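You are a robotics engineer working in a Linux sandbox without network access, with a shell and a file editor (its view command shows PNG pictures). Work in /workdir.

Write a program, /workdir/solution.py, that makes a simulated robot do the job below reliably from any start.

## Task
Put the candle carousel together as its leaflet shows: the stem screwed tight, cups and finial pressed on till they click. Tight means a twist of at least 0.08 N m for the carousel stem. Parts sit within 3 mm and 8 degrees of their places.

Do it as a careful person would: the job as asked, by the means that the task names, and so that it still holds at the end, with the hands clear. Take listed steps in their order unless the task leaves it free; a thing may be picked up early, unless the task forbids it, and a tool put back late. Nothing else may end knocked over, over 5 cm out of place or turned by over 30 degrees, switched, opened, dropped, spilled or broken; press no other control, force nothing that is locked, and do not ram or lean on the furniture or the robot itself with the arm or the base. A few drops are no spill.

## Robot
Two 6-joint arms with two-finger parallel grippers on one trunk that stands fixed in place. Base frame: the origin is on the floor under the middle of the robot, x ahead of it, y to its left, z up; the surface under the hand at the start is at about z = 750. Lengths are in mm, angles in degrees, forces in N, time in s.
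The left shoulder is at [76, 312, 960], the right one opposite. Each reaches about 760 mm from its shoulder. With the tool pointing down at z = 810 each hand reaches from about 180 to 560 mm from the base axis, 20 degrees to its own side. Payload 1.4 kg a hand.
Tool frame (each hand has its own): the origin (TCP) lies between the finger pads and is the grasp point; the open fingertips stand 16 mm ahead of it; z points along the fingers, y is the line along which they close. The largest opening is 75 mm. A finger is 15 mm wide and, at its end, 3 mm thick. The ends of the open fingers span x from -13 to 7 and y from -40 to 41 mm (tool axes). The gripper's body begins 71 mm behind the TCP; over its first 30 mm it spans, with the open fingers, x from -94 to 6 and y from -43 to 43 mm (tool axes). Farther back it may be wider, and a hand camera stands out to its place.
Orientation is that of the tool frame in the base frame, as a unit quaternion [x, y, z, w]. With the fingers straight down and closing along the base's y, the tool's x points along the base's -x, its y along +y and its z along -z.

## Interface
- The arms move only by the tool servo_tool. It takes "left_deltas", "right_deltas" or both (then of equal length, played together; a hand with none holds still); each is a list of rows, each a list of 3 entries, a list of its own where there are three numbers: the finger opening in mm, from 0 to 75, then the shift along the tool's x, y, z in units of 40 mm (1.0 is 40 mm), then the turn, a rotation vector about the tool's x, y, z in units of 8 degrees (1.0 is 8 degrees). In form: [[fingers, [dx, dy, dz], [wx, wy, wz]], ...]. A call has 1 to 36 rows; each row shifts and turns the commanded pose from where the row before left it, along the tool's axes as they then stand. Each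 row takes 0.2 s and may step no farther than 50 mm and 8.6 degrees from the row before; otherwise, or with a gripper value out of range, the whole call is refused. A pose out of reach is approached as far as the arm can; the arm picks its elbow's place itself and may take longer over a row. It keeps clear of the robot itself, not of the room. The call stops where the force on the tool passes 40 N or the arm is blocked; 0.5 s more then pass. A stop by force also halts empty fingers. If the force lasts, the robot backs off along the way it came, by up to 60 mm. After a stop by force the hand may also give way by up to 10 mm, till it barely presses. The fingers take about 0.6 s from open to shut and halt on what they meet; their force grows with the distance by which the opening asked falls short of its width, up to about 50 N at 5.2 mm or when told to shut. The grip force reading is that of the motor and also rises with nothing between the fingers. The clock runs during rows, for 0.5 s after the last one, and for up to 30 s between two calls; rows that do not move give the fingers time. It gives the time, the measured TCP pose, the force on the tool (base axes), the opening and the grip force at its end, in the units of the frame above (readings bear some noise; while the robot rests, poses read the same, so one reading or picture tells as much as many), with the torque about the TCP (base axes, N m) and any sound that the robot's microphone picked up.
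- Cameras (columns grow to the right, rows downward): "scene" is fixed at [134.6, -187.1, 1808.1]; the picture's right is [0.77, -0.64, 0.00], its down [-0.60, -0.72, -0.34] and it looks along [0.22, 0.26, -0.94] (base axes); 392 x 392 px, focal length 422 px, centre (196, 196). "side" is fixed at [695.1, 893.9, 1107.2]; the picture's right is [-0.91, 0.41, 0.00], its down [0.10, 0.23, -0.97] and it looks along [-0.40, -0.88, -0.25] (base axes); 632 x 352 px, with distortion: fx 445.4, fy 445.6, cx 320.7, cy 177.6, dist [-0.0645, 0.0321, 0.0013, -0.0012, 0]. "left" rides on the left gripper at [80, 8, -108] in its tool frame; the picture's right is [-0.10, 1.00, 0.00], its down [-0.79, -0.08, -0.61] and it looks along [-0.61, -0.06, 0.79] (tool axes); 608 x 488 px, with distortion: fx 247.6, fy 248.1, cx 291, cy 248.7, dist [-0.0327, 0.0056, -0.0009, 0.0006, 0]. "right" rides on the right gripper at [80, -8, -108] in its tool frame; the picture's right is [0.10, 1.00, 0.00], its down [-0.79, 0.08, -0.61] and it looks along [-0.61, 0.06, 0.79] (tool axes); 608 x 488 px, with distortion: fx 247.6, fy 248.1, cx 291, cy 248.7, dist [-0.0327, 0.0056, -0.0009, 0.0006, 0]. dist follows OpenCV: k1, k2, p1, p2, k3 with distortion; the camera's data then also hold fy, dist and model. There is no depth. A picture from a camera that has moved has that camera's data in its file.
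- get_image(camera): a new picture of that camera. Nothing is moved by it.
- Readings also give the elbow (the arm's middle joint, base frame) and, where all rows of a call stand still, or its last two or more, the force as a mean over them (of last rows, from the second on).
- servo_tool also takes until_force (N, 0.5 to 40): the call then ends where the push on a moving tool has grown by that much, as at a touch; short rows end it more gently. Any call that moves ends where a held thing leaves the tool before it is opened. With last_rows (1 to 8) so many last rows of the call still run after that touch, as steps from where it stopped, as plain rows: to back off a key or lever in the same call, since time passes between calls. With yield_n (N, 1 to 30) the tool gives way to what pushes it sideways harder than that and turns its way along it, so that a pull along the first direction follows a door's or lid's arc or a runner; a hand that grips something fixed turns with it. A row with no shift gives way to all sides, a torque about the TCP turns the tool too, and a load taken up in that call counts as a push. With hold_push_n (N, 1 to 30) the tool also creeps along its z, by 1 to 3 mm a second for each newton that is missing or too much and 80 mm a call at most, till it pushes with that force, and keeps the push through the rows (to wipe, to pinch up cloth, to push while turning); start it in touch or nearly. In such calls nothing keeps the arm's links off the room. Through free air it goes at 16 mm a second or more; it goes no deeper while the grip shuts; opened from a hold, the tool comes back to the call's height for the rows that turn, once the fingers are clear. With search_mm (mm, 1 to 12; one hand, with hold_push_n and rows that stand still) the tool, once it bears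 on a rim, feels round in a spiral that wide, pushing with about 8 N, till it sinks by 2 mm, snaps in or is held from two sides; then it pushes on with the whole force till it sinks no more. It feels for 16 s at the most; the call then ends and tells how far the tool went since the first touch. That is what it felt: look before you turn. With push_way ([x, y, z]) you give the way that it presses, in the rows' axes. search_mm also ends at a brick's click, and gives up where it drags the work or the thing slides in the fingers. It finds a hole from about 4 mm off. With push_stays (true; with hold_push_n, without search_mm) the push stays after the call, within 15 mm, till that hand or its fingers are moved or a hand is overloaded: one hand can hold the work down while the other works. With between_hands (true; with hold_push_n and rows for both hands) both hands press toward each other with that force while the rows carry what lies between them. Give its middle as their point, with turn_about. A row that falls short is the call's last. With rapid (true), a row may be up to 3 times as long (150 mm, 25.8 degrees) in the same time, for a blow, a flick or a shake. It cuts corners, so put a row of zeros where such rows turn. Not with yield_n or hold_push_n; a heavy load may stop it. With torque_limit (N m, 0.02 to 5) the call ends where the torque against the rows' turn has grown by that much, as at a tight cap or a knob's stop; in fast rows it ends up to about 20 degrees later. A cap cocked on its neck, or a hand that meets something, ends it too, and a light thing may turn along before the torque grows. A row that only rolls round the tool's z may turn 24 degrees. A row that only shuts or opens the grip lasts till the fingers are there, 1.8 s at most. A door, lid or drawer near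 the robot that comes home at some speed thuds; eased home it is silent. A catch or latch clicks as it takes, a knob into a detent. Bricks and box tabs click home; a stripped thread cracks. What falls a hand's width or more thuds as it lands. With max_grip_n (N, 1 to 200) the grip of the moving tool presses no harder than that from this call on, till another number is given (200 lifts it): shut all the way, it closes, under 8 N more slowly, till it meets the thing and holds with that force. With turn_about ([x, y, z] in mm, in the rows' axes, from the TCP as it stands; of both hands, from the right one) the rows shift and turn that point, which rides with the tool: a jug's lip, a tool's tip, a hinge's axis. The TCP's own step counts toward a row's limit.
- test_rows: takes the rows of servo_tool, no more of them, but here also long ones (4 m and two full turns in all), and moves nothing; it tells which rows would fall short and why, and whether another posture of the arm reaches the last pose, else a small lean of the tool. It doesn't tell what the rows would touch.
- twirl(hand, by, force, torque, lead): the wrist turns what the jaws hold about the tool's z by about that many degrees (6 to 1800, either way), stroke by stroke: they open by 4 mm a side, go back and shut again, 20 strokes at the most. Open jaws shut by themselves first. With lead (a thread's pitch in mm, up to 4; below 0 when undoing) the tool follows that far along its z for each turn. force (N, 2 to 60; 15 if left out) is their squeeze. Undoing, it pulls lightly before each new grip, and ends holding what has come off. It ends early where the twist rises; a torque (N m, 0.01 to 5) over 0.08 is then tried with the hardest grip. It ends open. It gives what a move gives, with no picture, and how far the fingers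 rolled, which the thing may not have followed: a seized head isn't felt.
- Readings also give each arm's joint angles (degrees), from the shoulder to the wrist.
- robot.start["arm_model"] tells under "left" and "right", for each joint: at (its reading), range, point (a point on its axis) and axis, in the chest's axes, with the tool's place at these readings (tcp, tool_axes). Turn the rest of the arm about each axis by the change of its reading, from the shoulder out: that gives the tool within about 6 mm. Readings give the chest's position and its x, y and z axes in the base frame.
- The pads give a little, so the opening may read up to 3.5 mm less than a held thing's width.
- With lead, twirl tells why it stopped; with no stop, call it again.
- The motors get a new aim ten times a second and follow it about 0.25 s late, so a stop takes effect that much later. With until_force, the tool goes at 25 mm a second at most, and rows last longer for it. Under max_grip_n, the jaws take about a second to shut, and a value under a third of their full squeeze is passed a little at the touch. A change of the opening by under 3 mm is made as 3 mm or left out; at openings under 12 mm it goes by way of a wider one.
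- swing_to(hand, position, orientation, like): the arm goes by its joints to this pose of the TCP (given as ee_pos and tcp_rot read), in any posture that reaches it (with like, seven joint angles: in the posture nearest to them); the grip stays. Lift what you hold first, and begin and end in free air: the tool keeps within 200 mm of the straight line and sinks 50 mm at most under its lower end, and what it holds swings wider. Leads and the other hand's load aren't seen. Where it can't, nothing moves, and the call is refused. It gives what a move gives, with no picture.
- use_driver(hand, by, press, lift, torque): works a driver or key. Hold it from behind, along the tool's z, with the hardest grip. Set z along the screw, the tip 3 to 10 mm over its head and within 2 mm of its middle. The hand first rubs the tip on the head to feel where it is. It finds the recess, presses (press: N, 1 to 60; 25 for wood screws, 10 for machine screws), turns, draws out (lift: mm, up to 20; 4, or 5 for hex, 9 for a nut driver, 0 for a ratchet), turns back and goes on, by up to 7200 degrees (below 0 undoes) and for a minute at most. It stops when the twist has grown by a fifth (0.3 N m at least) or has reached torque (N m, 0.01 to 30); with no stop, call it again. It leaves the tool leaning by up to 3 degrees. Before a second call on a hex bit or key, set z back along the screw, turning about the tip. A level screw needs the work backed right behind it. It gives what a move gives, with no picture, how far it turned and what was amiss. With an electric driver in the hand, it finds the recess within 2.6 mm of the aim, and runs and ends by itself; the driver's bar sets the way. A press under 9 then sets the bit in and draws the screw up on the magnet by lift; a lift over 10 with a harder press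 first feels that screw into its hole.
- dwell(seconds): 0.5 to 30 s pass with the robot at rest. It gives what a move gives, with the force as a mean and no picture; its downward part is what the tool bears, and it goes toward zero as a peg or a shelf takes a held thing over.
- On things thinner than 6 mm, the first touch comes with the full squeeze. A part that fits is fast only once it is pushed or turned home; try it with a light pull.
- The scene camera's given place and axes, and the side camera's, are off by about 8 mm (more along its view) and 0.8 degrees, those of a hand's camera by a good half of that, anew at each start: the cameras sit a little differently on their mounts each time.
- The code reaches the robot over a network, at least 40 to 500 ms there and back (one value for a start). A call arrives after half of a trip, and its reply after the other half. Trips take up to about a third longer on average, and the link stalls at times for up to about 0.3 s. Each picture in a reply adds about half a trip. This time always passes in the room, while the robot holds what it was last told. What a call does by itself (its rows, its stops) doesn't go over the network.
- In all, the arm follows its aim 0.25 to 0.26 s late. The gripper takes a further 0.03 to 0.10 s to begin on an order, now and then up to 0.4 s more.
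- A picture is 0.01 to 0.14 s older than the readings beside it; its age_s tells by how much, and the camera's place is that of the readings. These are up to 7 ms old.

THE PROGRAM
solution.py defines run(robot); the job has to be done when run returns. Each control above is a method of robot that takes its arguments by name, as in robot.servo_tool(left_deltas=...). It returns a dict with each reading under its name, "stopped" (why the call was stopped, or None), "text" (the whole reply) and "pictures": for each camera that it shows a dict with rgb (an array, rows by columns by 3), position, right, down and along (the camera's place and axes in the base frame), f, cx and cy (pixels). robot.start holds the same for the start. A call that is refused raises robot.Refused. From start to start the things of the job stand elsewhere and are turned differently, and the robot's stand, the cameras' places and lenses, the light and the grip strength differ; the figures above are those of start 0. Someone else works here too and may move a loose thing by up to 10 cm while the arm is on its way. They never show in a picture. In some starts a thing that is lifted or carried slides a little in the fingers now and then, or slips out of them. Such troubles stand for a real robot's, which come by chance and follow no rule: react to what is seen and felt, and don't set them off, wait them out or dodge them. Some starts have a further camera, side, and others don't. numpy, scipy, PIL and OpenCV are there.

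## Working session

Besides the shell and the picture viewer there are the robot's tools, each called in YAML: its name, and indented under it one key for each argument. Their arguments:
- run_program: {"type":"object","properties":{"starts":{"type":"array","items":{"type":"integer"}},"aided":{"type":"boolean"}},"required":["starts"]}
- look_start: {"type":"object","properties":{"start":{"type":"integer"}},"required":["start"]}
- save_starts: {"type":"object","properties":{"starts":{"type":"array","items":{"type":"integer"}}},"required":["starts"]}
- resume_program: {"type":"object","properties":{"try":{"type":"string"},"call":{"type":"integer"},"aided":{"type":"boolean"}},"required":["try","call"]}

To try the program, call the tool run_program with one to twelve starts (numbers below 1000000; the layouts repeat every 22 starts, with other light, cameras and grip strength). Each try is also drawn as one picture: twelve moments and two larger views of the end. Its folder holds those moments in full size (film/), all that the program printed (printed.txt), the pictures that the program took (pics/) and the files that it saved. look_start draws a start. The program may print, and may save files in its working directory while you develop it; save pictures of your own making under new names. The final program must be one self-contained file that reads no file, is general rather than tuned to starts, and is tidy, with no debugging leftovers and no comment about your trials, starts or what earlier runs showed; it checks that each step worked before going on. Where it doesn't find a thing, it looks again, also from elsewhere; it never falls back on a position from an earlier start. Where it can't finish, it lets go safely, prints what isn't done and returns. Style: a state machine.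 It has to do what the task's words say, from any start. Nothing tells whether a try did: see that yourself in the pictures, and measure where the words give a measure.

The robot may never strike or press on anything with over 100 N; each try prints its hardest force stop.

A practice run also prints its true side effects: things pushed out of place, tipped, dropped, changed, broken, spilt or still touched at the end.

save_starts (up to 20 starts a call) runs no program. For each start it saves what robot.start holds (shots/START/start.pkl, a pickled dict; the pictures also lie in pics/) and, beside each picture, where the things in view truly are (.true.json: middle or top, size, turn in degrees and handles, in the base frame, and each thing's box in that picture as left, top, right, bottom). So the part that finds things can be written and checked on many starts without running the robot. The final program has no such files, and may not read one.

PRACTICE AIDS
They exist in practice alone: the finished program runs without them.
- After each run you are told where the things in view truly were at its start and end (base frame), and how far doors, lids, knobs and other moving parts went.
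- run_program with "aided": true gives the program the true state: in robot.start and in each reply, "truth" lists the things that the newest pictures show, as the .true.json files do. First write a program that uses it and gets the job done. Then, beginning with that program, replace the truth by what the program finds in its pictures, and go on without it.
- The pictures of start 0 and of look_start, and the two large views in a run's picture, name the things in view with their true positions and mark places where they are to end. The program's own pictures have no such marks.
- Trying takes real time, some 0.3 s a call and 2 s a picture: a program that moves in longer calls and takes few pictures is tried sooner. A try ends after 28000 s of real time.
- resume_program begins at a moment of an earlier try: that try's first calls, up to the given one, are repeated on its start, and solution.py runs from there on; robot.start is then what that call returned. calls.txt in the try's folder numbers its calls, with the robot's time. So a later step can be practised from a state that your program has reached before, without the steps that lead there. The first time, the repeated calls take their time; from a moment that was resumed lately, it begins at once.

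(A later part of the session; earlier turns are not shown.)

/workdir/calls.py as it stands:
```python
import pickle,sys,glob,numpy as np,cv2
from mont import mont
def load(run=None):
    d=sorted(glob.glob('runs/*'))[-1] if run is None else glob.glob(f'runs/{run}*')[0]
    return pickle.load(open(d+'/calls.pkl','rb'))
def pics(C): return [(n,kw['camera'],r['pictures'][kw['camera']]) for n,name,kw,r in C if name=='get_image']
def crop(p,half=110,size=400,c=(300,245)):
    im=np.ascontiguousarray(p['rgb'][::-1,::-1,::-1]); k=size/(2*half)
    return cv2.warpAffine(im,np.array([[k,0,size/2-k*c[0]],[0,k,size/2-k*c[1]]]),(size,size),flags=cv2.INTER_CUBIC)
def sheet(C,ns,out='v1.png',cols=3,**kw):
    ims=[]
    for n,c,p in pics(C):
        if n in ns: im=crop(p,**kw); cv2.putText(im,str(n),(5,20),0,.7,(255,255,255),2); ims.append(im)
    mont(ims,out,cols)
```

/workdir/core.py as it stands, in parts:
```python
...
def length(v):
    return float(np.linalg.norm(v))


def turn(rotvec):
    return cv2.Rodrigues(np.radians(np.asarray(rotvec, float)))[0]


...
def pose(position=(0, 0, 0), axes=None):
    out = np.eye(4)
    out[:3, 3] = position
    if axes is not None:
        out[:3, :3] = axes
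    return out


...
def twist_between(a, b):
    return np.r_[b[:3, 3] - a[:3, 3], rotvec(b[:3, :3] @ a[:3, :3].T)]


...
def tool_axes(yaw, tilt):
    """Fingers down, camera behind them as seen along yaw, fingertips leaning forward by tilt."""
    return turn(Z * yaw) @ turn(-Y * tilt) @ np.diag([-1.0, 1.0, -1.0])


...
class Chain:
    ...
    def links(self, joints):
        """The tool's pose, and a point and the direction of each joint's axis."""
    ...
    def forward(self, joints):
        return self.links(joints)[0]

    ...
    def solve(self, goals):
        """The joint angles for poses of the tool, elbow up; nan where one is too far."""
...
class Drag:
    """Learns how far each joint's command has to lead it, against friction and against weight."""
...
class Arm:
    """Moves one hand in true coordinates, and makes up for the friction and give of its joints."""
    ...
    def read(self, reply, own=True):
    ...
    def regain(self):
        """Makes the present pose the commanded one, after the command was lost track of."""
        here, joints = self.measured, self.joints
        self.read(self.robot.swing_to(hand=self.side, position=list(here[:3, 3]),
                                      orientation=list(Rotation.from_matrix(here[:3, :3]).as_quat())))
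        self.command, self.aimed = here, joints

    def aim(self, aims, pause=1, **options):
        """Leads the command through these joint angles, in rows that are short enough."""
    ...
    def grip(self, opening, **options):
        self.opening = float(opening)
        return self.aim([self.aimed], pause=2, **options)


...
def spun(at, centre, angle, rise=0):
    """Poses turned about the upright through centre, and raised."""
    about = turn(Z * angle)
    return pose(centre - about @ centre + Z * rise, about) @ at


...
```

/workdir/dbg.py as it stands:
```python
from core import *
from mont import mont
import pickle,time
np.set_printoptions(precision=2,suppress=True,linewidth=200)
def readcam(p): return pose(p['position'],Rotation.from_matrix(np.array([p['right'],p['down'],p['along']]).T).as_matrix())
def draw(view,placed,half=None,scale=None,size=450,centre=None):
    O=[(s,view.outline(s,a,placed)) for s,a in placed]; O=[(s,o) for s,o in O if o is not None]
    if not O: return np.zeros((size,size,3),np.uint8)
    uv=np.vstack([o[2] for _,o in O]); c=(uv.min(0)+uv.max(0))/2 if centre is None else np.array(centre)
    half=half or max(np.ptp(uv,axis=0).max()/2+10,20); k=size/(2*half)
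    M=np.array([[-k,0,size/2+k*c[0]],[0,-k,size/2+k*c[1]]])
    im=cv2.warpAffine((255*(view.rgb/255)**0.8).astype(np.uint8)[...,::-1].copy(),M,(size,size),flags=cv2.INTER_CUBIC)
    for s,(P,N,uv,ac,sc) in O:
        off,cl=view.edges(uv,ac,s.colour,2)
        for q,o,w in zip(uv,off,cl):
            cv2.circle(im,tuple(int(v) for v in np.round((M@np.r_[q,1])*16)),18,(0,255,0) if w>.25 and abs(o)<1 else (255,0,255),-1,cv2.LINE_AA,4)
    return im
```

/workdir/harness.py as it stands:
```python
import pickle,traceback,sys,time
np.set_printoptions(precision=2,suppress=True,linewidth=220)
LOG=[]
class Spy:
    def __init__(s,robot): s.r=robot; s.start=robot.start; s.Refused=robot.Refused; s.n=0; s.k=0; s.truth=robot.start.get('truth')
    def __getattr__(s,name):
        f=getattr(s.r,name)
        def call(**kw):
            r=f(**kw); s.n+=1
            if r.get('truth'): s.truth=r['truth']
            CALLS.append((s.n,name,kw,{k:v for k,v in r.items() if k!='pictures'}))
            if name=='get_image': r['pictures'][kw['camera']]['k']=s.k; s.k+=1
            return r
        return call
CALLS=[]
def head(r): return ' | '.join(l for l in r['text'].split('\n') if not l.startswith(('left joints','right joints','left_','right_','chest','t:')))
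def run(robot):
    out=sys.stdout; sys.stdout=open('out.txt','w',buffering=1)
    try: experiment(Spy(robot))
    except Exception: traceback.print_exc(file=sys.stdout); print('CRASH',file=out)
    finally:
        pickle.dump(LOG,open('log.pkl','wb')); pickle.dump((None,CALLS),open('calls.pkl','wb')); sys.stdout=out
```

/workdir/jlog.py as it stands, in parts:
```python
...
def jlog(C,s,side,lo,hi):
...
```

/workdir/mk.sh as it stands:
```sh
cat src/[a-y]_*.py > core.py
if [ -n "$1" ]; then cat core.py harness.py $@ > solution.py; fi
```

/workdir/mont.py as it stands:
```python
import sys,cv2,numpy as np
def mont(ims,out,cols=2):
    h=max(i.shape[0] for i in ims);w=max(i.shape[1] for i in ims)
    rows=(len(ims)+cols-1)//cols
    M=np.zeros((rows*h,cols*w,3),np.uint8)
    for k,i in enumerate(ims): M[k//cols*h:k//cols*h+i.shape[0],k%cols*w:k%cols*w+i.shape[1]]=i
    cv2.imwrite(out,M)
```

```bash
cd /workdir; tail -n +9 $(ls -d runs/* | tail -1)/out.txt | awk '!/turned/ || $3>1370' | cut -c1-200 | head -150
```

```text
shift [-5.89  1.43 -0.  ]
17 choose stem [ 421.11 -223.57  821.3 ] l c5 l60 a2 -54/59>5/60 
22 seen [ 2.67 -2.16  0.09] 0.81 [-0.08  0.08  0.12] 0.47 T [427, -225, 836] -90 0 P [515, 104] -95
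32 grip 0.5 23.0 52.1 
38 hover m [0.87 0.81 0.73] miss [-0.19  3.56 23.45] lean [0.64 0.47] own [-3.9 -2.1  0.3] yaw 175.3 T [515, 109, 864] -29 1 P [515, 104] -95
44 trim 0.11 6 [ 2.33 -1.39 17.68] 
48 landed m [0.86 0.64 0.77] miss [-0.12  0.47  3.15] lean [0.18 0.2 ] own [-1.1  1.5 -0.8] yaw 175.4 T [515, 104, 845] -29 0 P [515, 104] -95
260 turned 1380 0.7 [-0.39  0.06  0.    0.   -0.08 -0.13] -0.05  T [506, 105, 841] 19 0 P [506, 105] -101
268 turned 1400 0.68 [-0.29 -0.48  0.19 -0.05  0.01  0.02] -0.01  T [505, 106, 841] -2 0 P [505, 105] -101
270 turned 1420 0.71 [ 0.13  0.19 -0.05 -0.02  0.   -0.11] 0.05  T [506, 106, 841] -23 0 P [506, 106] -101
272 turned 1440 0.67 [ 1.09  4.9   0.02 -0.02  0.03 -3.62] 0.14  T [507, 111, 841] -40 0 P [507, 111] -105
279 turned 1460 0.76 [ -1.99  11.85  -0.08   0.09   0.08 -11.6 ] 0.21  T [505, 122, 841] -52 0 P [505, 122] -117
281 tight m [0.65 0.76 0.84] miss [ 0.09 -0.37 -0.6 ] lean [ 0.3 -0.5] own [-1.8 -3.4 -1.7] yaw 152.9 T [505, 122, 841] -52 0 P [505, 122] -117
285 released  
287 choose cup [388.11 265.43 780.3 ] l c10 l-10 a7 110/9>72/10 
293 seen [-0.22 -3.88  0.86] 1.0 [-0.21  0.02 -1.02] 0.88 T [394, 264, 780] 86 0 P [505, 122] -117
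303 grip 0.9 16.7 52.1 
Traceback (most recent call last):
  File "solution.py", line 1312, in bring
    self.travel(watcher, goal)
    ~~~~~~~~~~~^^^^^^^^^^^^^^^
  File "solution.py", line 1209, in travel
    raise Trouble('no free way for the ' + arm.side + ' arm')
<run_path>.Trouble: no free way for the right arm
312 choose cup [421.11 321.43 780.3 ] l c11 l-10 a7 95/9>42/10 
317 seen [ 0.03 -0.77 -0.21] 1.0 [-0.1  -0.62  3.34] 0.75 T [427, 320, 780] 90 0 P [505, 122] -117
323 grip 0.5 17.8 52.2 
330 hover m [0.64 0.92 0.65] miss [-10.11  -4.73  19.11] lean [-0.96 -0.77] own [-1.6  1.4 -1.3] yaw 153.0 T [516, 53, 803] 37 1 P [505, 122] -117
333 hover m [0.66 0.94 0.68] miss [-5.86 -1.44 18.75] lean [0.16 0.31] own [ 0.2 -0.2  0.6] yaw 152.9 T [520, 56, 803] 38 0 P [505, 122] -117
336 hover m [0.69 0.92 0.74] miss [-4.18  1.5  18.92] lean [-0.29 -0.91] own [-0.1 -0.5 -0. ] yaw 152.9 T [522, 59, 803] 38 1 P [505, 122] -117
365 trim 2.6 29 [-3.45  2.43  2.1 ] 
368 landed m [0.64 0.87 0.76] miss [0.4  0.12 1.52] lean [-6.67 -0.2 ] own [-3.   2.8 -1.1] yaw 152.5 T [520, 59, 786] 37 6 P [502, 123] -119
369 press 6 [-1.03 -0.96 -0.78] [1.3, -1.5, 10.5]  
370 press 10 [-1.85 -0.68 -2.13] [0.3, -1.4, 13.8]  
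371 press 14 [-2.84 -0.31 -3.43] [0.8, -1.0, 17.0]  
372 press 18 [-5.03  0.69 -6.54] [0.9, -1.5, 21.7] heard: snap 
373 press 22 [-5.52  0.51 -8.09] [1.8, -2.0, 26.2]  
374 press 26 [ -7.64   1.37 -13.89] [2.2, -1.5, 28.4]  
Traceback (most recent call last):
  File "solution.py", line 829, in push
    return self.aim(np.linspace(self.aimed, self.joints + lead, 4)[1:], pause=2, **options)
           ~~~~~~~~^^^^^^^^^^^^^^^^^^^^^^^^^^^^^^^^^^^^^^^^^^^^^^^^^^^^^^^^^^^^^^^^^^^^^^^^
  File "solution.py", line 732, in aim
    raise Trouble(reply['stopped'])
<run_path>.Trouble: stopped in row 4 (left hand): the arm was blocked; the commanded pose is now the measured one
Traceback (most recent call last):
  File "solution.py", line 1470, in experiment
    try: state=getattr(job,state)()
               ~~~~~~~~~~~~~~~~~~^^
  File "solution.py", line 1354, in press
    reply = arm.push(point, -force * Z)
  File "solution.py", line 829, in push
    return self.aim(np.linspace(self.aimed, self.joints + lead, 4)[1:], pause=2, **options)
           ~~~~~~~~^^^^^^^^^^^^^^^^^^^^^^^^^^^^^^^^^^^^^^^^^^^^^^^^^^^^^^^^^^^^^^^^^^^^^^^^
  File "solution.py", line 732, in aim
    raise Trouble(reply['stopped'])
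<run_path>.Trouble: stopped in row 4 (left hand): the arm was blocked; the commanded pose is now the measured one

During handling of the above exception, another exception occurred:

Traceback (most recent call last):
  File "solution.py", line 1429, in run
    try: experiment(Spy(robot))
         ~~~~~~~~~~^^^^^^^^^^^^
  File "solution.py", line 1474, in experiment
    for a in job.arms: job.park(a)
                       ~~~~~~~~^^^
  File "solution.py", line 1216, in park
    self.travel(arm, goal)
    ~~~~~~~~~~~^^^^^^^^^^^
  File "solution.py", line 1209, in travel
    raise Trouble('no free way for the ' + arm.side + ' arm')
<run_path>.Trouble: no free way for the left arm
```

```bash
cd /workdir; cat jlog.py; python - <<'E'
from calls import *
s,C=load('026')
np.set_printoptions(precision=2,suppress=True,linewidth=200)
last=None
for n,name,kw,r in C:
    if 322<=n<=375 and name=='servo_tool' and 'left_deltas' in kw:
        j=np.array(r['left_joint angles'])[[0,1,3,4,5,6]]
        print(n,len(kw['left_deltas']),j if last is None or n in(324,365) else j-last,r['left_ee_pos'],r['left_wrist_force'],r['left_width'])
        last=j
E
```

```text
from calls import *
from dbg import *
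def jlog(C,s,side,lo,hi):
    class R: start=s
    a=Arm(R,side); last=a.joints; cmd=a.command
    for n,name,kw,r in C:
        if name!='servo_tool': continue
        Q=[]
        for w,d,t in kw.get(side+'_deltas',[]): cmd=cmd@pose(np.array(d)*40,turn(np.array(t)*8)); Q.append(a.chain.solve(cmd))
        a.read(r)
        if r['stopped']: cmd=a.measured
        if lo<=n<=hi and Q: print(n,len(Q),'peak',Q[max(-4,-len(Q))]-a.joints,'rest',Q[-1]-a.joints,'moved',a.joints-last)
        last=a.joints
if __name__=='__main__':
    s,C=load(); jlog(C,s,sys.argv[1],int(sys.argv[2]),int(sys.argv[3]))
322 2 [  9.   34.5 104.6  42.1 101.6 -76.7] [427.3, 318.2, 803.6] [-1.2, -0.6, 0.7] 32.1
323 3 [0.  0.  0.  0.1 0.  0. ] [427.0, 318.3, 803.6] [-0.7, 0.0, -0.4] 17.8
324 10 [  9.   31.2 101.8  48.4 101.6 -76.7] [428.5, 318.1, 835.2] [1.7, -0.2, -1.6] 17.8
325 36 [ 28.9  28.4 -50.7  17.    0.7 -24.7] [519.4, 40.2, 836.4] [-0.4, -0.4, 0.1] 17.8
326 4 [-0.2  0.   1.8 -0.6  0.   0.1] [516.1, 45.8, 828.5] [1.1, -0.5, -0.9] 17.8
331 8 [-1.   0.4 -0.9  0.1 -0.8  0. ] [521.1, 49.9, 828.2] [1.2, -0.9, 0.7] 17.8
334 7 [ 0.   0.   0.2 -0.1  0.8  0.1] [522.4, 52.4, 828.5] [1.8, -1.4, 0.3] 17.8
337 7 [ 0.1  0.   2.5 -3.7  0.3  0. ] [524.5, 49.7, 819.2] [0.9, 0.0, -1.0] 17.8
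338 2 [ 0.1  0.   1.5 -1.9  0.1  0. ] [524.2, 49.8, 812.6] [4.1, -3.2, -0.9] 17.8
339 2 [ 0.  -0.5  1.2 -1.1  0.   0. ] [524.0, 49.8, 811.5] [4.4, -3.2, 1.3] 17.8
340 2 [ 0.1 -0.6  1.2 -1.   0.1  0. ] [523.5, 49.4, 811.4] [4.1, -3.1, 2.2] 17.8
341 2 [ 0.  -0.2  0.4 -0.4  0.   0. ] [523.6, 49.7, 811.5] [2.5, -1.3, 2.2] 17.8
342 2 [ 0.  -0.6  1.3 -1.2  0.   0. ] [523.2, 49.8, 811.8] [3.5, -2.3, 2.0] 17.8
343 2 [ 0.  -0.9  1.8 -1.5  0.1  0. ] [522.8, 50.1, 811.9] [3.2, -2.7, 1.8] 17.8
344 2 [ 0.  -0.3  0.6 -0.6  0.   0. ] [522.9, 50.1, 811.9] [3.7, -2.1, 2.3] 17.8
345 2 [ 0.  -0.3  0.5 -0.5  0.1  0. ] [522.9, 50.4, 811.8] [4.0, -2.8, 1.9] 17.8
346 2 [ 0.1  0.   0.1 -0.1  0.   0. ] [522.7, 50.1, 811.7] [2.8, -2.7, 2.5] 17.8
347 2 [ 0.  -0.1  0.1 -0.1  0.   0. ] [522.7, 50.1, 811.8] [2.8, -3.7, 2.3] 17.8
348 2 [-0.1 -0.3  0.6 -0.6  0.   0. ] [522.6, 50.4, 811.7] [2.1, -2.8, 2.6] 17.8
349 3 [ 0.1 -0.3  0.7 -0.6  0.   0. ] [522.4, 50.4, 811.8] [3.0, -2.9, 2.5] 17.8
350 4 [-0.1  0.   0.   0.   0.   0. ] [522.7, 50.8, 812.0] [3.3, -1.8, 0.9] 17.8
351 7 [ 0.2  0.   0.3 -0.4  0.5  0. ] [522.4, 50.5, 811.5] [3.0, -3.0, 4.6] 17.8
352 4 [ 0.1 -0.3  0.3 -0.1 -0.1  0.1] [521.7, 49.7, 812.0] [1.2, -1.1, 0.3] 17.8
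353 4 [ 0.  -0.1  0.3 -0.3  0.   0. ] [521.8, 49.8, 812.0] [2.8, -3.5, 2.6] 17.8
354 4 [ 0.   0.   0.1 -0.2  0.1  0. ] [521.8, 49.8, 811.9] [2.9, -3.3, 2.0] 17.8
355 4 [ 0.  -0.2  0.2 -0.1 -0.1  0. ] [521.3, 49.7, 812.1] [4.2, -2.7, 1.9] 17.8
356 4 [ 0.  -0.1  0.4 -0.3  0.1  0. ] [521.2, 49.7, 812.1] [3.8, -2.3, 1.2] 17.8
357 4 [ 0.1 -0.4  0.8 -0.8  0.2  0. ] [521.1, 50.1, 812.2] [2.9, -2.6, 1.9] 17.8
358 4 [ 0.  -0.4  0.9 -0.8 -0.1  0. ] [521.0, 50.2, 812.2] [2.5, -2.7, 3.0] 17.8
359 4 [ 0.1 -0.1  0.2 -0.2  0.3  0. ] [520.7, 49.7, 812.2] [2.7, -3.7, 1.9] 17.8
360 4 [ 0.1  0.   0.1 -0.2  0.3  0. ] [520.7, 50.0, 812.3] [1.3, -3.2, 2.0] 17.8
361 4 [-0.1  0.   0.   0.1 -0.2 -0.1] [520.8, 50.0, 812.2] [0.3, 0.4, -0.7] 17.8
362 4 [ 0.  -0.2  0.   0.9 -0.6  0. ] [517.4, 51.0, 812.0] [1.2, -1.0, 1.1] 17.8
363 2 [ 0.2  0.   0.3 -0.3  0.5  0. ] [517.2, 50.5, 812.1] [1.7, -1.5, 2.3] 17.8
364 2 [ 0.1 -0.3  0.6 -0.6  0.7  0. ] [517.4, 51.4, 812.2] [2.7, -2.8, 2.0] 17.8
365 2 [  37.8   53.8   69.3   48.1  104.7 -101.2] [517.4, 51.4, 812.1] [2.2, -3.3, 2.6] 17.8
366 5 [ 0.1  0.   0.4 -0.4  0.1  0. ] [516.7, 51.4, 810.7] [1.6, -2.3, 7.3] 17.8
369 5 [ 0.2  0.1  0.5 -0.5  0.1  0. ] [515.2, 50.3, 808.4] [1.3, -1.5, 10.5] 17.8
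370 5 [ 0.1  0.1  0.1 -0.1 -0.1  0. ] [514.3, 50.3, 806.9] [0.3, -1.4, 13.8] 17.8
371 5 [ 0.  -0.2  0.6 -0.4 -0.1  0.1] [513.2, 50.6, 805.5] [0.8, -1.0, 17.0] 17.8
372 5 [ 0.   0.1  0.7 -0.5  0.1  0. ] [511.2, 51.7, 802.5] [0.9, -1.5, 21.7] 17.8
373 5 [ 0.1 -0.4  1.1 -1.  -0.1  0. ] [510.4, 51.5, 800.8] [1.8, -2.0, 26.2] 17.8
374 5 [ 0.   0.6  0.1 -0.2 -0.1  0. ] [508.6, 52.2, 795.0] [2.2, -1.5, 28.4] 18.1
375 5 [-0.1 -1.4  0.1 -1.   0.9 -0.1] [515.8, 50.6, 808.1] [0.2, -0.2, 4.7] 18.1
```

```bash
cd /workdir; python - <<'E'
from jlog import *
_,C=load('026'); s=pickle.load(open('shots/3/start.pkl','rb'))
jlog(C,s,'left',313,341)
print()
jlog(C,s,'left',19,46)
E
```

```text
313 29 peak [ 2.03  0.76  0.09 -2.03 -1.78  2.31] rest [ 1.56 -0.52  1.39 -1.   -0.66  1.18] moved [  0.75  37.46  -5.11 -16.53 -14.58  91.95]
315 36 peak [-1.02 -0.5  -0.   -0.54 -1.47 13.25] rest [ 1.77 -1.02  0.6  -1.1   1.23 -0.56] moved [  29.84  -16.3     5.97   -5.8    28.41 -147.08]
316 9 peak [ 2.    1.74 -0.08 -0.8   0.57  0.33] rest [ 1.49  0.57 -1.29  0.36 -0.58  1.48] moved [-0.23 11.58  0.71 -0.32  0.66 -0.89]
318 8 peak [ 1.65  1.85  0.14 -0.87 -1.52  2.3 ] rest [ 1.48  0.65 -1.03  0.26 -0.46  1.24] moved [-0.02  1.75  0.89 -2.86 -0.42  0.65]
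319 7 peak [ 1.4   0.51 -1.07 -1.03 -1.33  1.21] rest [ 1.4   0.51 -1.07  0.1  -0.23  1.21] moved [-0.02 -0.   -0.01 -0.87 -0.32 -0.04]
320 8 peak [ 1.27  1.86 -1.04  0.26 -0.25  1.19] rest [ 1.27  0.65 -1.04  0.26 -0.25  1.19] moved [ 0.11  1.18 -0.05 -0.04 -0.04 -0.03]
321 2 peak [ 1.44  3.31 -1.1   0.08 -0.29  1.14] rest [ 1.44 -0.31 -1.1   0.08 -0.29  1.14] moved [-0.05  0.84  0.01  0.14 -0.    0.03]
322 2 peak [ 1.3   0.56 -1.12 -1.92 -0.29  1.14] rest [ 1.3   0.56 -1.12  0.6  -0.29  1.14] moved [ 0.08 -0.02  0.04 -0.38 -0.    0.03]
323 3 peak [ 1.32  0.54 -1.1   0.49 -0.28  1.15] rest [ 1.32  0.54 -1.1   0.49 -0.28  1.15] moved [-0.01  0.02 -0.03  0.11 -0.01 -0.01]
324 10 peak [ 1.38 -1.14 -1.92  1.3  -0.09  1.19] rest [ 1.37  0.09 -0.75  0.15 -0.12  1.18] moved [ 0.02 -3.38 -2.82  6.2   0.06 -0.02]
325 36 peak [ 0.88 -2.93 -4.59  2.42  0.77 -0.  ] rest [ 0.88  3.48 -4.57  2.48  0.77  0.01] moved [ 28.94  28.53 -50.68  16.97   0.67 -24.67]
326 4 peak [ 1.16  3.52 -6.35  3.09  0.82 -0.07] rest [ 0.63  2.22 -5.24  1.96 -0.27  1.  ] moved [-0.27 -0.04  1.78 -0.61 -0.04  0.08]
331 8 peak [ 0.27  3.68 -5.54  2.91 -1.23 -0.24] rest [ 0.73  2.31 -4.36  1.69 -0.18  0.86] moved [-0.87  0.42 -0.94  0.17 -0.82  0.01]
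334 7 peak [ 0.28  3.34 -4.72  2.19  0.77  1.73] rest [ 0.84  1.9  -3.47  0.9  -0.29  1.06] moved [-0.05  0.    0.18 -0.15  0.87  0.1 ]
337 7 peak [ 0.88  0.75 -3.97  0.88  1.    1.09] rest [ 0.88  0.75 -3.97  2.23 -0.03  1.09] moved [ 0.17 -0.07  2.47 -3.67  0.25 -0.02]
338 2 peak [ 1.01  0.67 -3.06 -0.1   1.73  1.  ] rest [ 1.01  0.67 -3.06  2.51 -0.22  1.  ] moved [ 0.04  0.01  1.56 -1.85  0.09  0.06]
339 2 peak [ 1.02  1.15 -2.7   3.63 -0.18  1.12] rest [ 1.02  1.15 -2.7   1.8  -0.18  1.12] moved [ 0.03 -0.46  1.21 -1.14  0.05 -0.06]
340 2 peak [ 0.96  1.23 -2.66  4.16 -0.22  1.04] rest [ 0.96  1.23 -2.66  1.68 -0.22  1.04] moved [ 0.09 -0.55  1.16 -1.02  0.09  0.02]
341 2 peak [ 1.08  0.91 -1.93  3.94 -2.49  1.08] rest [ 1.08  0.91 -1.93  1.04 -0.13  1.08] moved [-0.03 -0.23  0.43 -0.39 -0.   -0.01]

19 9 peak [ 0.21  1.72 -1.27 -0.68  1.04  0.87] rest [-0.28  0.59 -0.43  0.15  0.02 -0.03] moved [-0.18  6.63 -0.33 -0.55 -0.27 -0.02]
21 9 peak [-0.53  1.57  0.94 -1.38 -0.86  0.75] rest [-0.09  0.36  0.09 -0.57  0.16 -0.13] moved [ -0.86   0.68   5.59 -15.49  -0.32   0.49]
23 8 peak [ 0.57  1.29  0.94 -1.2   0.92 -1.06] rest [ 0.12  0.03  0.   -0.39 -0.07 -0.21] moved [ 0.32  2.05  1.75 -3.61  0.77 -0.38]
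24 2 peak [ 0.01  0.11 -0.19 -0.31 -2.38 -0.06] rest [ 0.01  0.11 -0.19 -0.31  0.62 -0.06] moved [-0.01  0.01 -0.01 -0.01 -0.59  0.02]
25 7 peak [ 0.11  1.35 -0.22 -0.32  0.13 -0.11] rest [ 0.11  0.11 -0.22 -0.32  0.13 -0.11] moved [-0.11  0.68  0.01  0.01 -0.11  0.07]
26 2 peak [ 0.06  2.58 -0.2  -0.28  0.09 -0.02] rest [ 0.06  0.03 -0.2  -0.28  0.09 -0.02] moved [-0.06  0.09 -0.01 -0.03 -0.07 -0.02]
27 2 peak [-0.03  2.46 -0.22 -0.13 -0.01 -0.04] rest [-0.03 -0.44 -0.22 -0.13 -0.01 -0.04] moved [ 0.03  0.56  0.02 -0.18  0.03  0.  ]
28 2 peak [-0.02 -2.29 -0.22 -0.25  0.02 -0.04] rest [-0.02  0.13 -0.22 -0.25  0.02 -0.04] moved [ 0.02 -0.02  0.02 -0.06  0.    0.  ]
29 2 peak [-0.04 -2.62 -0.21 -0.3   0.   -0.04] rest [-0.04  0.11 -0.21 -0.3   0.   -0.04] moved [ 0.04  0.    0.01 -0.01  0.02  0.01]
30 2 peak [-0.05 -3.03 -0.21 -0.25  0.01 -0.05] rest [-0.05  0.08 -0.21 -0.25  0.01 -0.05] moved [ 0.05  0.03  0.01 -0.06  0.01  0.02]
31 2 peak [ 0.13 -3.22 -0.24 -0.2   0.05  0.02] rest [ 0.13  0.32 -0.24 -0.2   0.05  0.02] moved [-0.13 -0.21  0.04 -0.11 -0.03 -0.05]
32 3 peak [ 0.11  0.3  -0.22 -0.21  0.11 -0.03] rest [ 0.11  0.3  -0.22 -0.21  0.11 -0.03] moved [ 0.02  0.02 -0.02  0.   -0.06  0.04]
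33 10 peak [-0.01 -3.05 -1.41 -0.15  0.03  0.1 ] rest [-0.02 -1.81 -0.44 -0.98 -0.02  0.09] moved [ 0.03 -1.43 -2.84  4.71  0.07 -0.13]
34 33 peak [-0.38  0.73 -0.2  -1.98  1.46  0.87] rest [ 0.09 -0.66 -1.14 -1.    0.5  -0.03] moved [-23.42 -26.43  41.56  -8.46  31.79  21.38]
39 7 peak [ 0.02 -0.48 -0.67 -2.38 -0.4   0.07] rest [ 0.02 -0.48 -0.67 -1.43  0.56  0.07] moved [-0.   -0.02  0.05 -1.27 -1.05 -0.1 ]
40 2 peak [-0.02 -0.5  -0.56 -3.41  0.5  -0.05] rest [-0.02 -0.5  -0.56 -1.36  0.5  -0.05] moved [ 0.04  0.   -0.06  0.1   0.01  0.02]
41 2 peak [ 0.01 -0.51 -0.63 -3.57  0.49 -0.07] rest [ 0.01 -0.51 -0.63 -1.18  0.49 -0.07] moved [ 0.01  0.01  0.01 -0.07  0.02  0.04]
42 2 peak [ 0.07 -0.49 -0.63 -3.64  0.54  0.04] rest [ 0.07 -0.49 -0.63 -1.12  0.54  0.04] moved [-0.05 -0.01  0.01 -0.13 -0.04 -0.07]
43 7 peak [-0.01  0.56 -0.59 -1.25  0.47 -0.12] rest [-0.01 -0.79 -0.59 -1.25  0.47 -0.12] moved [ 0.03  1.19 -0.03  0.02  0.04  0.09]
44 2 peak [-0.01 -0.57 -0.62 -3.63  2.25 -0.04] rest [-0.01 -0.57 -0.62 -1.01  0.28 -0.03] moved [ 0.03  0.01  0.   -0.22  0.24  0.01]
45 9 peak [-0.03  0.95 -0.59 -1.1   0.52 -0.06] rest [-0.03 -0.37 -0.59 -1.1   0.52 -0.06] moved [ 0.05  1.34 -0.01 -0.1   0.01  0.03]
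46 5 peak [-0.1   0.4  -0.12  0.39  0.2  -0.23] rest [-0.09  1.01  0.14  1.25 -0.05 -0.23] moved [ 0.11  0.45  0.04  0.24 -0.18  0.18]
```

```bash
cd /workdir; cat > drift.py <<'E'
from jlog import *
import sys
def drift(C,s,side,compose,show=lambda n:True):
    class R: start=s
    a=Arm(R,side); cmd=a.command; out=[]
    for n,name,kw,r in C:
        if name!='servo_tool': continue
        rows=kw.get(side+'_deltas',[])
        for w,d,t in rows: cmd=compose(cmd,np.array(d),np.array(t))
        a.read(r)
        if r['stopped']: cmd=a.measured
        if rows:
            T,o,ax=a.chain.links(a.joints); F=np.array(r[side+'_wrist_force']); M=np.array(r[side+'_ft_torque'])
            tau=(np.cross(ax,T[:3,3]-o)@F/1000+ax@M)
            q=a.joints-tau/Arm.STIFFNESS+Drag.MEAN[:,2]*a.chain.load(a.joints)*0
            out.append((n,len(rows),rows[-1][0],twist_between(a.chain.forward(q),cmd)))
    return out
plain=lambda c,d,t:c@pose(d*40,turn(t*8))
if __name__=='__main__':
    _,C=load('026'); s=pickle.load(open('shots/3/start.pkl','rb'))
    for o in drift(C,s,'left',plain):
        if o[0]<85 and o[1]>3 or (o[2]>38 and o[1]==3 and o[0]%3==0): print(*o)
E
python drift.py
```

```text
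1 24 75.0 [ 1.74  0.16  2.51 -0.47 -0.49 -0.04]
2 22 75.0 [-0.43  4.51 -0.77  0.66  0.16  0.35]
4 31 75.0 [-4.91  2.17 -2.3   0.95  1.25 -0.03]
6 15 75.0 [-2.39  3.27  4.8   0.51  0.18 -0.12]
8 36 75.0 [ 7.09  0.68  2.25  0.12 -2.75 -0.31]
18 36 75.0 [ -6.64   2.75 -21.33   3.21   2.73   0.15]
19 9 75.0 [ 3.77  6.71 -8.92  1.6   0.63  0.83]
21 9 35 [ 0.88 -2.82  0.89 -0.76 -0.39 -0.18]
23 8 35 [ -1.69 -12.47  15.05  -2.91  -1.54  -1.37]
25 7 35 [-3.96 -8.45  8.22 -1.4  -0.71 -1.21]
33 10 0.0 [ 5.47 -4.56 19.56 -2.52 -1.88  0.16]
34 33 0.0 [0.89 0.02 2.56 0.12 0.01 0.22]
39 7 0.0 [-1.35  7.27 -5.53  1.29  1.05  1.04]
43 7 0.0 [-5.29  1.33 -6.65  1.15  1.7  -0.48]
45 9 0.0 [-3.36  5.3  -6.39  1.37  1.39  0.49]
46 5 0.0 [ -7.32  11.89 -12.52   3.42   2.56   0.86]
49 36 0.0 [-6.16 -1.2  -4.9  -0.08  1.74 -0.67]
53 36 41.0 [-4.81  1.91 -6.31  1.15  1.29  0.03]
58 36 0.0 [-7.93 -5.88 -5.81 -0.43  1.95 -1.62]
62 35 41.0 [ 1.63  1.52  1.03  0.41 -0.03  0.98]
64 7 41.0 [-0.25 -4.62  2.05 -0.37 -0.23 -0.55]
67 36 0.0 [-6.24  1.91 -8.21  0.79  2.3   0.18]
71 35 41.0 [-2.39  0.21 -2.49  0.6   0.84  0.03]
76 36 0.0 [-2.6  -0.75 -3.91  0.43  1.05 -0.13]
80 34 41.0 [-0.71  1.33 -0.85  0.85  0.52  0.56]
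114 3 41.0 [-1.86 -6.01  1.54 -0.58  0.74 -0.64]
126 3 41.0 [ 0.08 -4.32 -0.65  0.13  0.39 -0.3 ]
135 3 41.0 [-2.14 -4.64 -2.64  0.07  1.13 -0.27]
153 3 41.0 [-5.41 -7.19 -3.67 -0.35  2.07 -0.69]
216 3 41.0 [-12.12 -10.08 -12.    -0.11   4.06  -1.15]
225 3 41.0 [-1.51 -7.82 -2.05 -0.16  1.27 -0.24]
306 3 50.0 [ 10.69 -16.23   5.65  -2.31  -3.05  -0.42]
```

```bash
cd /workdir; cat > drift.py <<'E'
from jlog import *
import sys
def drift(C,s,side,compose):
    class R: start=s
    a=Arm(R,side); cmd=a.command; out=[]
    for n,name,kw,r in C:
        if name!='servo_tool': continue
        rows=kw.get(side+'_deltas',[])
        for w,d,t in rows: cmd=compose(cmd,np.array(d),np.array(t))
        a.read(r)
        if r['stopped']: cmd=a.measured
        if rows: out.append((n,len(rows),rows[-1][0],a.chain.solve(cmd)-a.joints,twist_between(a.measured,cmd)))
    return out
plain=lambda c,d,t:c@pose(d*40,turn(t*8))
if __name__=='__main__':
    _,C=load('026'); s=pickle.load(open('shots/3/start.pkl','rb'))
    for o in [o for o in drift(C,s,'left',plain) if o[2]==41 and o[1]>20][::2]: print(*o)
    for name,f in dict(plain=plain,r2=lambda c,d,t:plain(c,d.round(2),t.round(2)),r3=lambda c,d,t:plain(c,d.round(3),t.round(3)),r4=lambda c,d,t:plain(c,d.round(4),t.round(4)),
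       dead=lambda c,d,t:plain(c,d*(length(d)*40>.1),t*(length(t)*8>.05))).items():
        print(name,[o[3] for o in drift(C,s,'left',f) if o[0] in (316,334)])
    print(C[52][3]['text'][:600]); print(np.array([r[1]+r[2] for r in C[52][2]['left_deltas']])[:8]*[40,40,40,8,8,8])
E
python drift.py
```

```text
53 36 41.0 [ 0.23 -0.02 -0.14 -0.17  0.23  0.06] [ 0.32 -1.93  1.72 -0.13 -0.35 -0.01]
71 35 41.0 [ 0.25 -0.13 -0.54  0.27  0.02  0.16] [ 1.11 -3.39  3.69 -0.35 -0.35 -0.17]
93 35 41.0 [ 0.31  0.24 -1.07  0.62  0.35  0.34] [ 2.27 -3.86  3.33 -0.25 -0.32  0.13]
115 35 41.0 [ 0.45  0.39 -1.13  0.56  0.47  0.23] [ 2.09 -4.7   2.73 -0.08 -0.32  0.05]
136 36 41.0 [ 0.64  0.15 -0.88  0.56  0.55  0.53] [ 0.62 -5.56  3.16 -0.3  -0.37  0.07]
154 36 41.0 [ 0.62  0.44 -1.1   0.5   0.54  0.45] [ 1.5  -5.93  2.33 -0.23 -0.35  0.04]
170 36 41.0 [ 0.93  0.67 -1.44  0.9   0.63  0.58] [ 0.84 -8.47  1.59 -0.14 -0.15 -0.14]
188 36 41.0 [ 0.86  0.72 -1.27  0.65  0.68  0.52] [ 0.8  -7.62  0.83 -0.08 -0.18 -0.06]
209 36 41.0 [ 0.89  0.62 -1.36  1.08  0.78  0.67] [ 0.35 -7.33  1.12 -0.04 -0.03  0.07]
226 35 41.0 [ 0.98  0.81 -1.48  0.95  0.85  0.76] [ 0.68 -8.37  0.7  -0.12 -0.11  0.07]
246 36 41.0 [ 0.86  0.77 -1.51  0.88  0.68  0.77] [ 1.38 -8.13  1.32 -0.28 -0.18  0.06]
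263 35 41.0 [ 1.01  0.44 -1.5   1.09  0.56  0.77] [ 0.69 -9.48  3.15 -0.4  -0.23 -0.19]
plain [array([ 1.49,  0.57, -1.29,  0.36, -0.58,  1.48]), array([ 0.84,  1.9 , -3.47,  0.9 , -0.29,  1.06])]
r2 [array([  6.51, -19.55,  18.16,   6.82,  12.39,  23.88]), array([ 1.25, -4.18, 10.49,  2.83, 12.36, 18.75])]
r3 [array([ 1.44,  0.53, -1.26,  0.45, -0.63,  1.31]), array([ 0.85,  1.67, -3.03,  0.78, -0.38,  0.96])]
r4 [array([ 1.5 ,  0.59, -1.31,  0.37, -0.57,  1.49]), array([ 0.85,  1.93, -3.52,  0.94, -0.29,  1.06])]
dead [array([ 1.58,  0.53, -1.38,  0.57, -0.55,  1.58]), array([ 0.9 ,  2.05, -3.86,  1.24, -0.3 ,  1.12])]
t: 163.6
left_ee_pos: [509.4, 100.1, 887.0]
left_tcp_rot: [-0.048, 0.855, 0.027, 0.516]
left_wrist_force: [-1.2, 0.6, -0.5]
left_ft_torque: [-0.02, -0.04, -0.03]
left_width: 40.8
left_gripper_force: 0.0
left_joint angles: [33.4, 24.1, 0.0, 117.8, -17.6, 124.4, 21.3]
left_elbow: [167.2, 229.0, 1200.9]
right_ee_pos: [593.5, 6.1, 900.2]
right_tcp_rot: [-0.462, 0.666, 0.349, 0.47]
right_wrist_force: [-0.8, -0.5, 0.0]
right_ft_torque: [-0.01, -0.03, -0.02]
right_width: 75.1
right_gripper_force: 0.1
right_joint angles: [19.1, 49.6, 0.0, 77.9, -9.1, 41.5, -20.3]
right_elbow: [268.9, -227.7, 1131.0]
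l
[[-9.14 -3.46 -2.56 -1.88 -1.44 -0.48]
 [-0.07  0.03 -0.67 -1.03 -0.56 -0.67]
 [-0.14  0.   -0.77 -1.02 -0.6  -0.69]
 [-0.21 -0.02 -0.88 -1.01 -0.63 -0.7 ]
 [-0.28 -0.05 -0.99 -0.99 -0.66 -0.72]
 [-0.13 -0.11 -0.1  -1.74 -0.   -1.03]
 [-0.23 -0.11 -0.24 -1.74 -0.07 -1.06]
 [-0.31 -0.11 -0.39 -1.74 -0.14 -1.08]]
```

```bash
cd /workdir; cat > t30.py <<'E'
from drift import *
_,C=load('026'); s=pickle.load(open('shots/3/start.pkl','rb'))
for name,f in dict(half=lambda c,d,t:c@pose(turn(t*4)@d*40,turn(t*8)),after=lambda c,d,t:c@pose(turn(t*8)@d*40,turn(t*8))).items():
    print(name,[o[4][:3] for o in drift(C,s,'left',f) if o[0] in (2,19,53,263,316,334)])
for o in drift(C,s,'left',plain):
    if 108<=o[0]<=137: print(*o)
print([(o[0],o[4][:3].round(1)) for o in drift(C,s,'right',plain)])
E
python t30.py
```

```text
half [array([-5.64, -4.62,  4.94]), array([-8.86, -3.32,  5.64]), array([-33.71,  10.48,  14.78]), array([-126.76,   56.17,   64.1 ]), array([-185.49,   62.12,   70.47]), array([-205.95,   65.25,   70.85])]
after [array([-11.98,  -9.23,   7.87]), array([-21.02,  -7.38,  14.72]), array([-68.06,  23.07,  27.69]), array([-253.84,  122.46,  124.74]), array([-374.58,  136.64,  140.38]), array([-412.81,  142.47,  142.45])]
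108 2 41.0 [ 0.27 -0.22 -0.72  0.36  0.35  0.16] [ 1.92 -3.03  5.6  -0.3  -0.61  0.1 ]
109 2 41.0 [ 0.3   0.07 -0.78  0.41  0.38  0.19] [ 1.73 -3.11  3.47 -0.16 -0.38  0.11]
110 3 0.0 [ 0.3   0.09 -0.81  0.43  0.31  0.32] [ 1.74 -3.51  3.37 -0.3  -0.37  0.1 ]
111 36 0.0 [0.29 1.24 0.5  3.6  1.44 0.81] [-14.04   4.45 -23.64   1.77   5.52   1.27]
113 3 0.0 [ 0.33  0.17 -0.67  0.4   0.21  0.31] [ 1.3  -2.91  1.51 -0.07  0.09 -0.01]
114 3 41.0 [ 0.33  0.16 -0.68  0.46  0.17  0.31] [ 1.19 -2.92  1.5  -0.08  0.14 -0.04]
115 35 41.0 [ 0.45  0.39 -1.13  0.56  0.47  0.23] [ 2.09 -4.7   2.73 -0.08 -0.32  0.05]
117 6 41.0 [ 0.46  0.15 -0.82  1.02  0.39  0.26] [-0.19 -3.57  1.35  0.14  0.15 -0.02]
118 2 41.0 [ 0.35  0.19 -0.83 -0.15  0.85  0.25] [ 3.06 -3.14  4.78 -0.27 -0.94  0.47]
119 2 41.0 [ 0.3  -0.36 -0.83  0.6   0.43  0.15] [ 1.97 -3.1   6.77 -0.26 -0.64  0.13]
120 2 41.0 [ 0.32  0.92 -0.84  0.62  0.45  0.22] [ 0.52 -2.33 -3.68  0.41  0.44  0.16]
121 2 41.0 [ 0.29 -0.2  -0.86  0.56  0.32  0.2 ] [ 1.97 -3.41  5.68 -0.31 -0.53  0.07]
122 3 0.0 [ 0.33 -0.16 -0.89  0.55  0.35  0.21] [ 1.97 -3.71  5.57 -0.3  -0.54  0.06]
123 36 0.0 [0.32 1.33 0.29 3.91 1.56 0.76] [-13.93   4.58 -23.94   1.94   5.64   1.3 ]
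125 3 0.0 [ 0.33  0.23 -0.76  0.67  0.17  0.31] [ 0.86 -2.88  0.82 -0.03  0.34 -0.04]
126 3 41.0 [ 0.36  0.22 -0.75  0.68  0.22  0.25] [ 0.87 -2.97  0.81  0.03  0.29 -0.07]
127 35 41.0 [ 0.73  0.18 -1.13  0.79  0.56  0.59] [ 0.88 -6.76  3.86 -0.35 -0.37  0.  ]
129 6 41.0 [ 0.5   0.18 -0.92  0.69  0.69  0.31] [ 1.03 -3.81  2.89  0.03 -0.28  0.22]
130 2 41.0 [ 0.36  0.54 -0.92  0.57  0.47  0.27] [ 1.32 -3.23  0.17  0.09 -0.01  0.16]
131 3 0.0 [ 0.38  0.53 -1.06  0.62  0.36  0.35] [ 1.72 -4.14  0.87 -0.09 -0.07  0.08]
132 36 0.0 [0.38 1.44 0.36 3.12 2.12 1.17] [-11.96   4.73 -23.47   1.96   5.24   1.87]
134 3 0.0 [ 0.36  0.25 -0.82  0.71  0.24  0.37] [ 1.01 -2.99  0.91 -0.01  0.37  0.02]
135 3 41.0 [ 0.39  0.23 -0.81  0.73  0.31  0.38] [ 0.92 -3.08  0.9   0.03  0.37  0.04]
136 36 41.0 [ 0.64  0.15 -0.88  0.56  0.55  0.53] [ 0.62 -5.56  3.16 -0.3  -0.37  0.07]
[(10, array([ 6.9,  7. , -1.2])), (11, array([ 1.7,  0.6, -2.6])), (13, array([1.4, 0.8, 7.1])), (15, array([1.7, 0.3, 1.4])), (17, array([ 1.1, -2.5, -0.5])), (35, array([ 3.1,  5.4, -1.9])), (36, array([0.7, 0.5, 0.9])), (286, array([-11.8,  -1.7,  -2.1])), (287, array([-1.7, -1.5, -3.4])), (308, array([-1.3, -1.5, -2.5])), (309, array([-1.9,  0.3,  2.1])), (312, array([ 2. , -1.6, -0.7])), (327, array([-5.2,  3.2, -5.7])), (328, array([2.1, 0.1, 5.2])), (378, array([0., 0., 0.])), (379, array([ 0.9, -0.9,  0. ]))]
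```

```bash
cd /workdir; cat > x8.py <<'E'
def experiment(robot):
    L,R=Arm(robot,'left'),Arm(robot,'right'); L.partner,R.partner=R,L; a=L
    home=a.chain.solve(pose([480,200,960],tool_axes(0,55))); a.aim([home])
    def probe(tag):
        Q=[]
        for s in (1,-1): a.aim([home+s*4,home+s*3,home+s*2,home+s,home],pause=3); Q.append(a.joints)
        print(tag,np.mean(Q,0)-home,twist_between(a.chain.forward(home),a.chain.forward(np.mean(Q,0))))
    probe('start'); probe('again')
    for i in range(10): a.grip(0); a.grip(41)
    probe('grips')
    T=a.chain.forward(home); arc=[a.chain.solve(spun(T,T[:3,3],-k)) for k in range(0,61,4)]
    for i in range(8): a.aim(arc); a.aim(arc[::-1])
    probe('arcs')
    for i in range(8): a.aim(np.array(arc)+[0,1.3,.5,3.6,1.4,.8]); a.aim([arc[-1]]); a.aim(arc[::-1])
    probe('arcs+lead')
    for i in range(30): a.aim([home+[0,3,0,3,-3,0],home],pause=0)
    probe('taps')
    a.regain(); print(head(a.reply),a.joints-a.aimed); probe('regain')
    a.regain(); print(head(a.reply),a.joints-a.aimed); probe('regain')
E
sh mk.sh x8.py
```

```text
(no output)
```

run_program:
  starts: [3]
  aided: true

```text
start 3: the program ran to its end; ended at 282 s after 109 calls; force stops 0; side effects: none; picture: runs/027_start3/film.png
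truly, at the start (base frame, mm): carousel plinth middle [515.0, 104.0, 766.0], turned -95.0 degrees; carousel candle middle [422.0, 375.0, 798.0], turned 90.0 degrees; carousel candle middle [512.0, 375.0, 798.0], turned 90.0 degrees; carousel candle middle [422.0, 425.0, 798.0], turned 90.0 degrees; carousel candle middle [512.0, 425.0, 798.0], turned 90.0 degrees; wooden fir tree middle [507.0, -225.0, 795.0], turned -90.0 degrees; wooden fir tree middle [427.0, -175.0, 795.0], turned -90.0 degrees; vane wheel middle [467.0, -95.0, 776.0], turned -90.0 degrees; candle cup middle [394.0, 264.0, 780.0], turned 86.0 degrees; candle cup middle [507.0, 260.0, 780.0], turned 90.0 degrees; candle cup middle [427.0, 320.0, 780.0], turned 90.0 degrees; candle cup middle [481.0, 314.0, 780.0], turned -121.0 degrees; carousel stem middle [427.0, -225.0, 836.0], turned -90.0 degrees; finial middle [507.0, -175.0, 781.0], turned -90.0 degrees; candle board middle [467.0, 345.0, 767.0], turned 0.0 degrees; trimmings board middle [467.0, -145.0, 762.0], turned -180.0 degrees
truly, at the end (base frame, mm): carousel plinth middle [515.0, 104.0, 766.0], turned -95.0 degrees; carousel candle middle [422.0, 375.0, 798.0], turned 90.0 degrees; carousel candle middle [512.0, 375.0, 798.0], turned 90.0 degrees; carousel candle middle [422.0, 425.0, 798.0], turned 90.0 degrees; carousel candle middle [512.0, 425.0, 798.0], turned 90.0 degrees; wooden fir tree middle [507.0, -225.0, 795.0], turned -90.0 degrees; wooden fir tree middle [427.0, -175.0, 795.0], turned -90.0 degrees; vane wheel middle [467.0, -95.0, 776.0], turned -90.0 degrees; candle cup middle [394.0, 264.0, 780.0], turned 86.0 degrees; candle cup middle [507.0, 260.0, 780.0], turned 90.0 degrees; candle cup middle [427.0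, 320.0, 780.0], turned 90.0 degrees; candle cup middle [481.0, 314.0, 780.0], turned -121.0 degrees; carousel stem middle [427.0, -225.0, 836.0], turned -90.0 degrees; finial middle [507.0, -175.0, 781.0], turned -90.0 degrees; candle board middle [467.0, 345.0, 767.0], turned 0.0 degrees; candle carousel leaflet middle [760.0, 100.0, 883.0], turned -90.0 degrees
```

```bash
cd /workdir; cat $(ls -d runs/* | tail -1)/out.txt
```

```text
start [-0.18  0.05  0.53 -0.29 -0.12 -0.13] [-1.25  1.53 -3.31  0.12  0.3   0.01]
again [-0.09  0.23  0.12 -0.18 -0.01 -0.07] [ 0.14  0.67 -1.97  0.1   0.16  0.04]
grips [-0.1   0.47 -0.31  0.14 -0.03 -0.03] [ 1.12  0.34 -1.61  0.1   0.29  0.06]
arcs [ 0.17 -0.2   0.37  0.25  0.08  0.15] [-2.6  -0.37 -1.82  0.05  0.38 -0.02]
arcs+lead [-0.44  0.15  0.53 -0.8   0.   -0.95] [ 0.75  4.   -2.46  0.75 -0.12 -0.1 ]
taps [-0.1  -0.1   0.23 -0.06  0.48 -0.66] [-0.48  2.93 -0.58  0.83 -0.01  0.12]
 [-0.08 -0.02 -0.03 -0.02 -0.03 -0.08]
regain [-0.19  0.16  0.42 -0.15 -0.2  -0.08] [-1.19  1.34 -3.71  0.09  0.45 -0.02]
 [-0.1  -0.05  0.01 -0.04 -0.12 -0.12]
regain [ 0.14  0.49  0.26 -0.47  0.06  0.16] [-0.03 -1.06 -3.97 -0.01  0.25 -0.  ]
```

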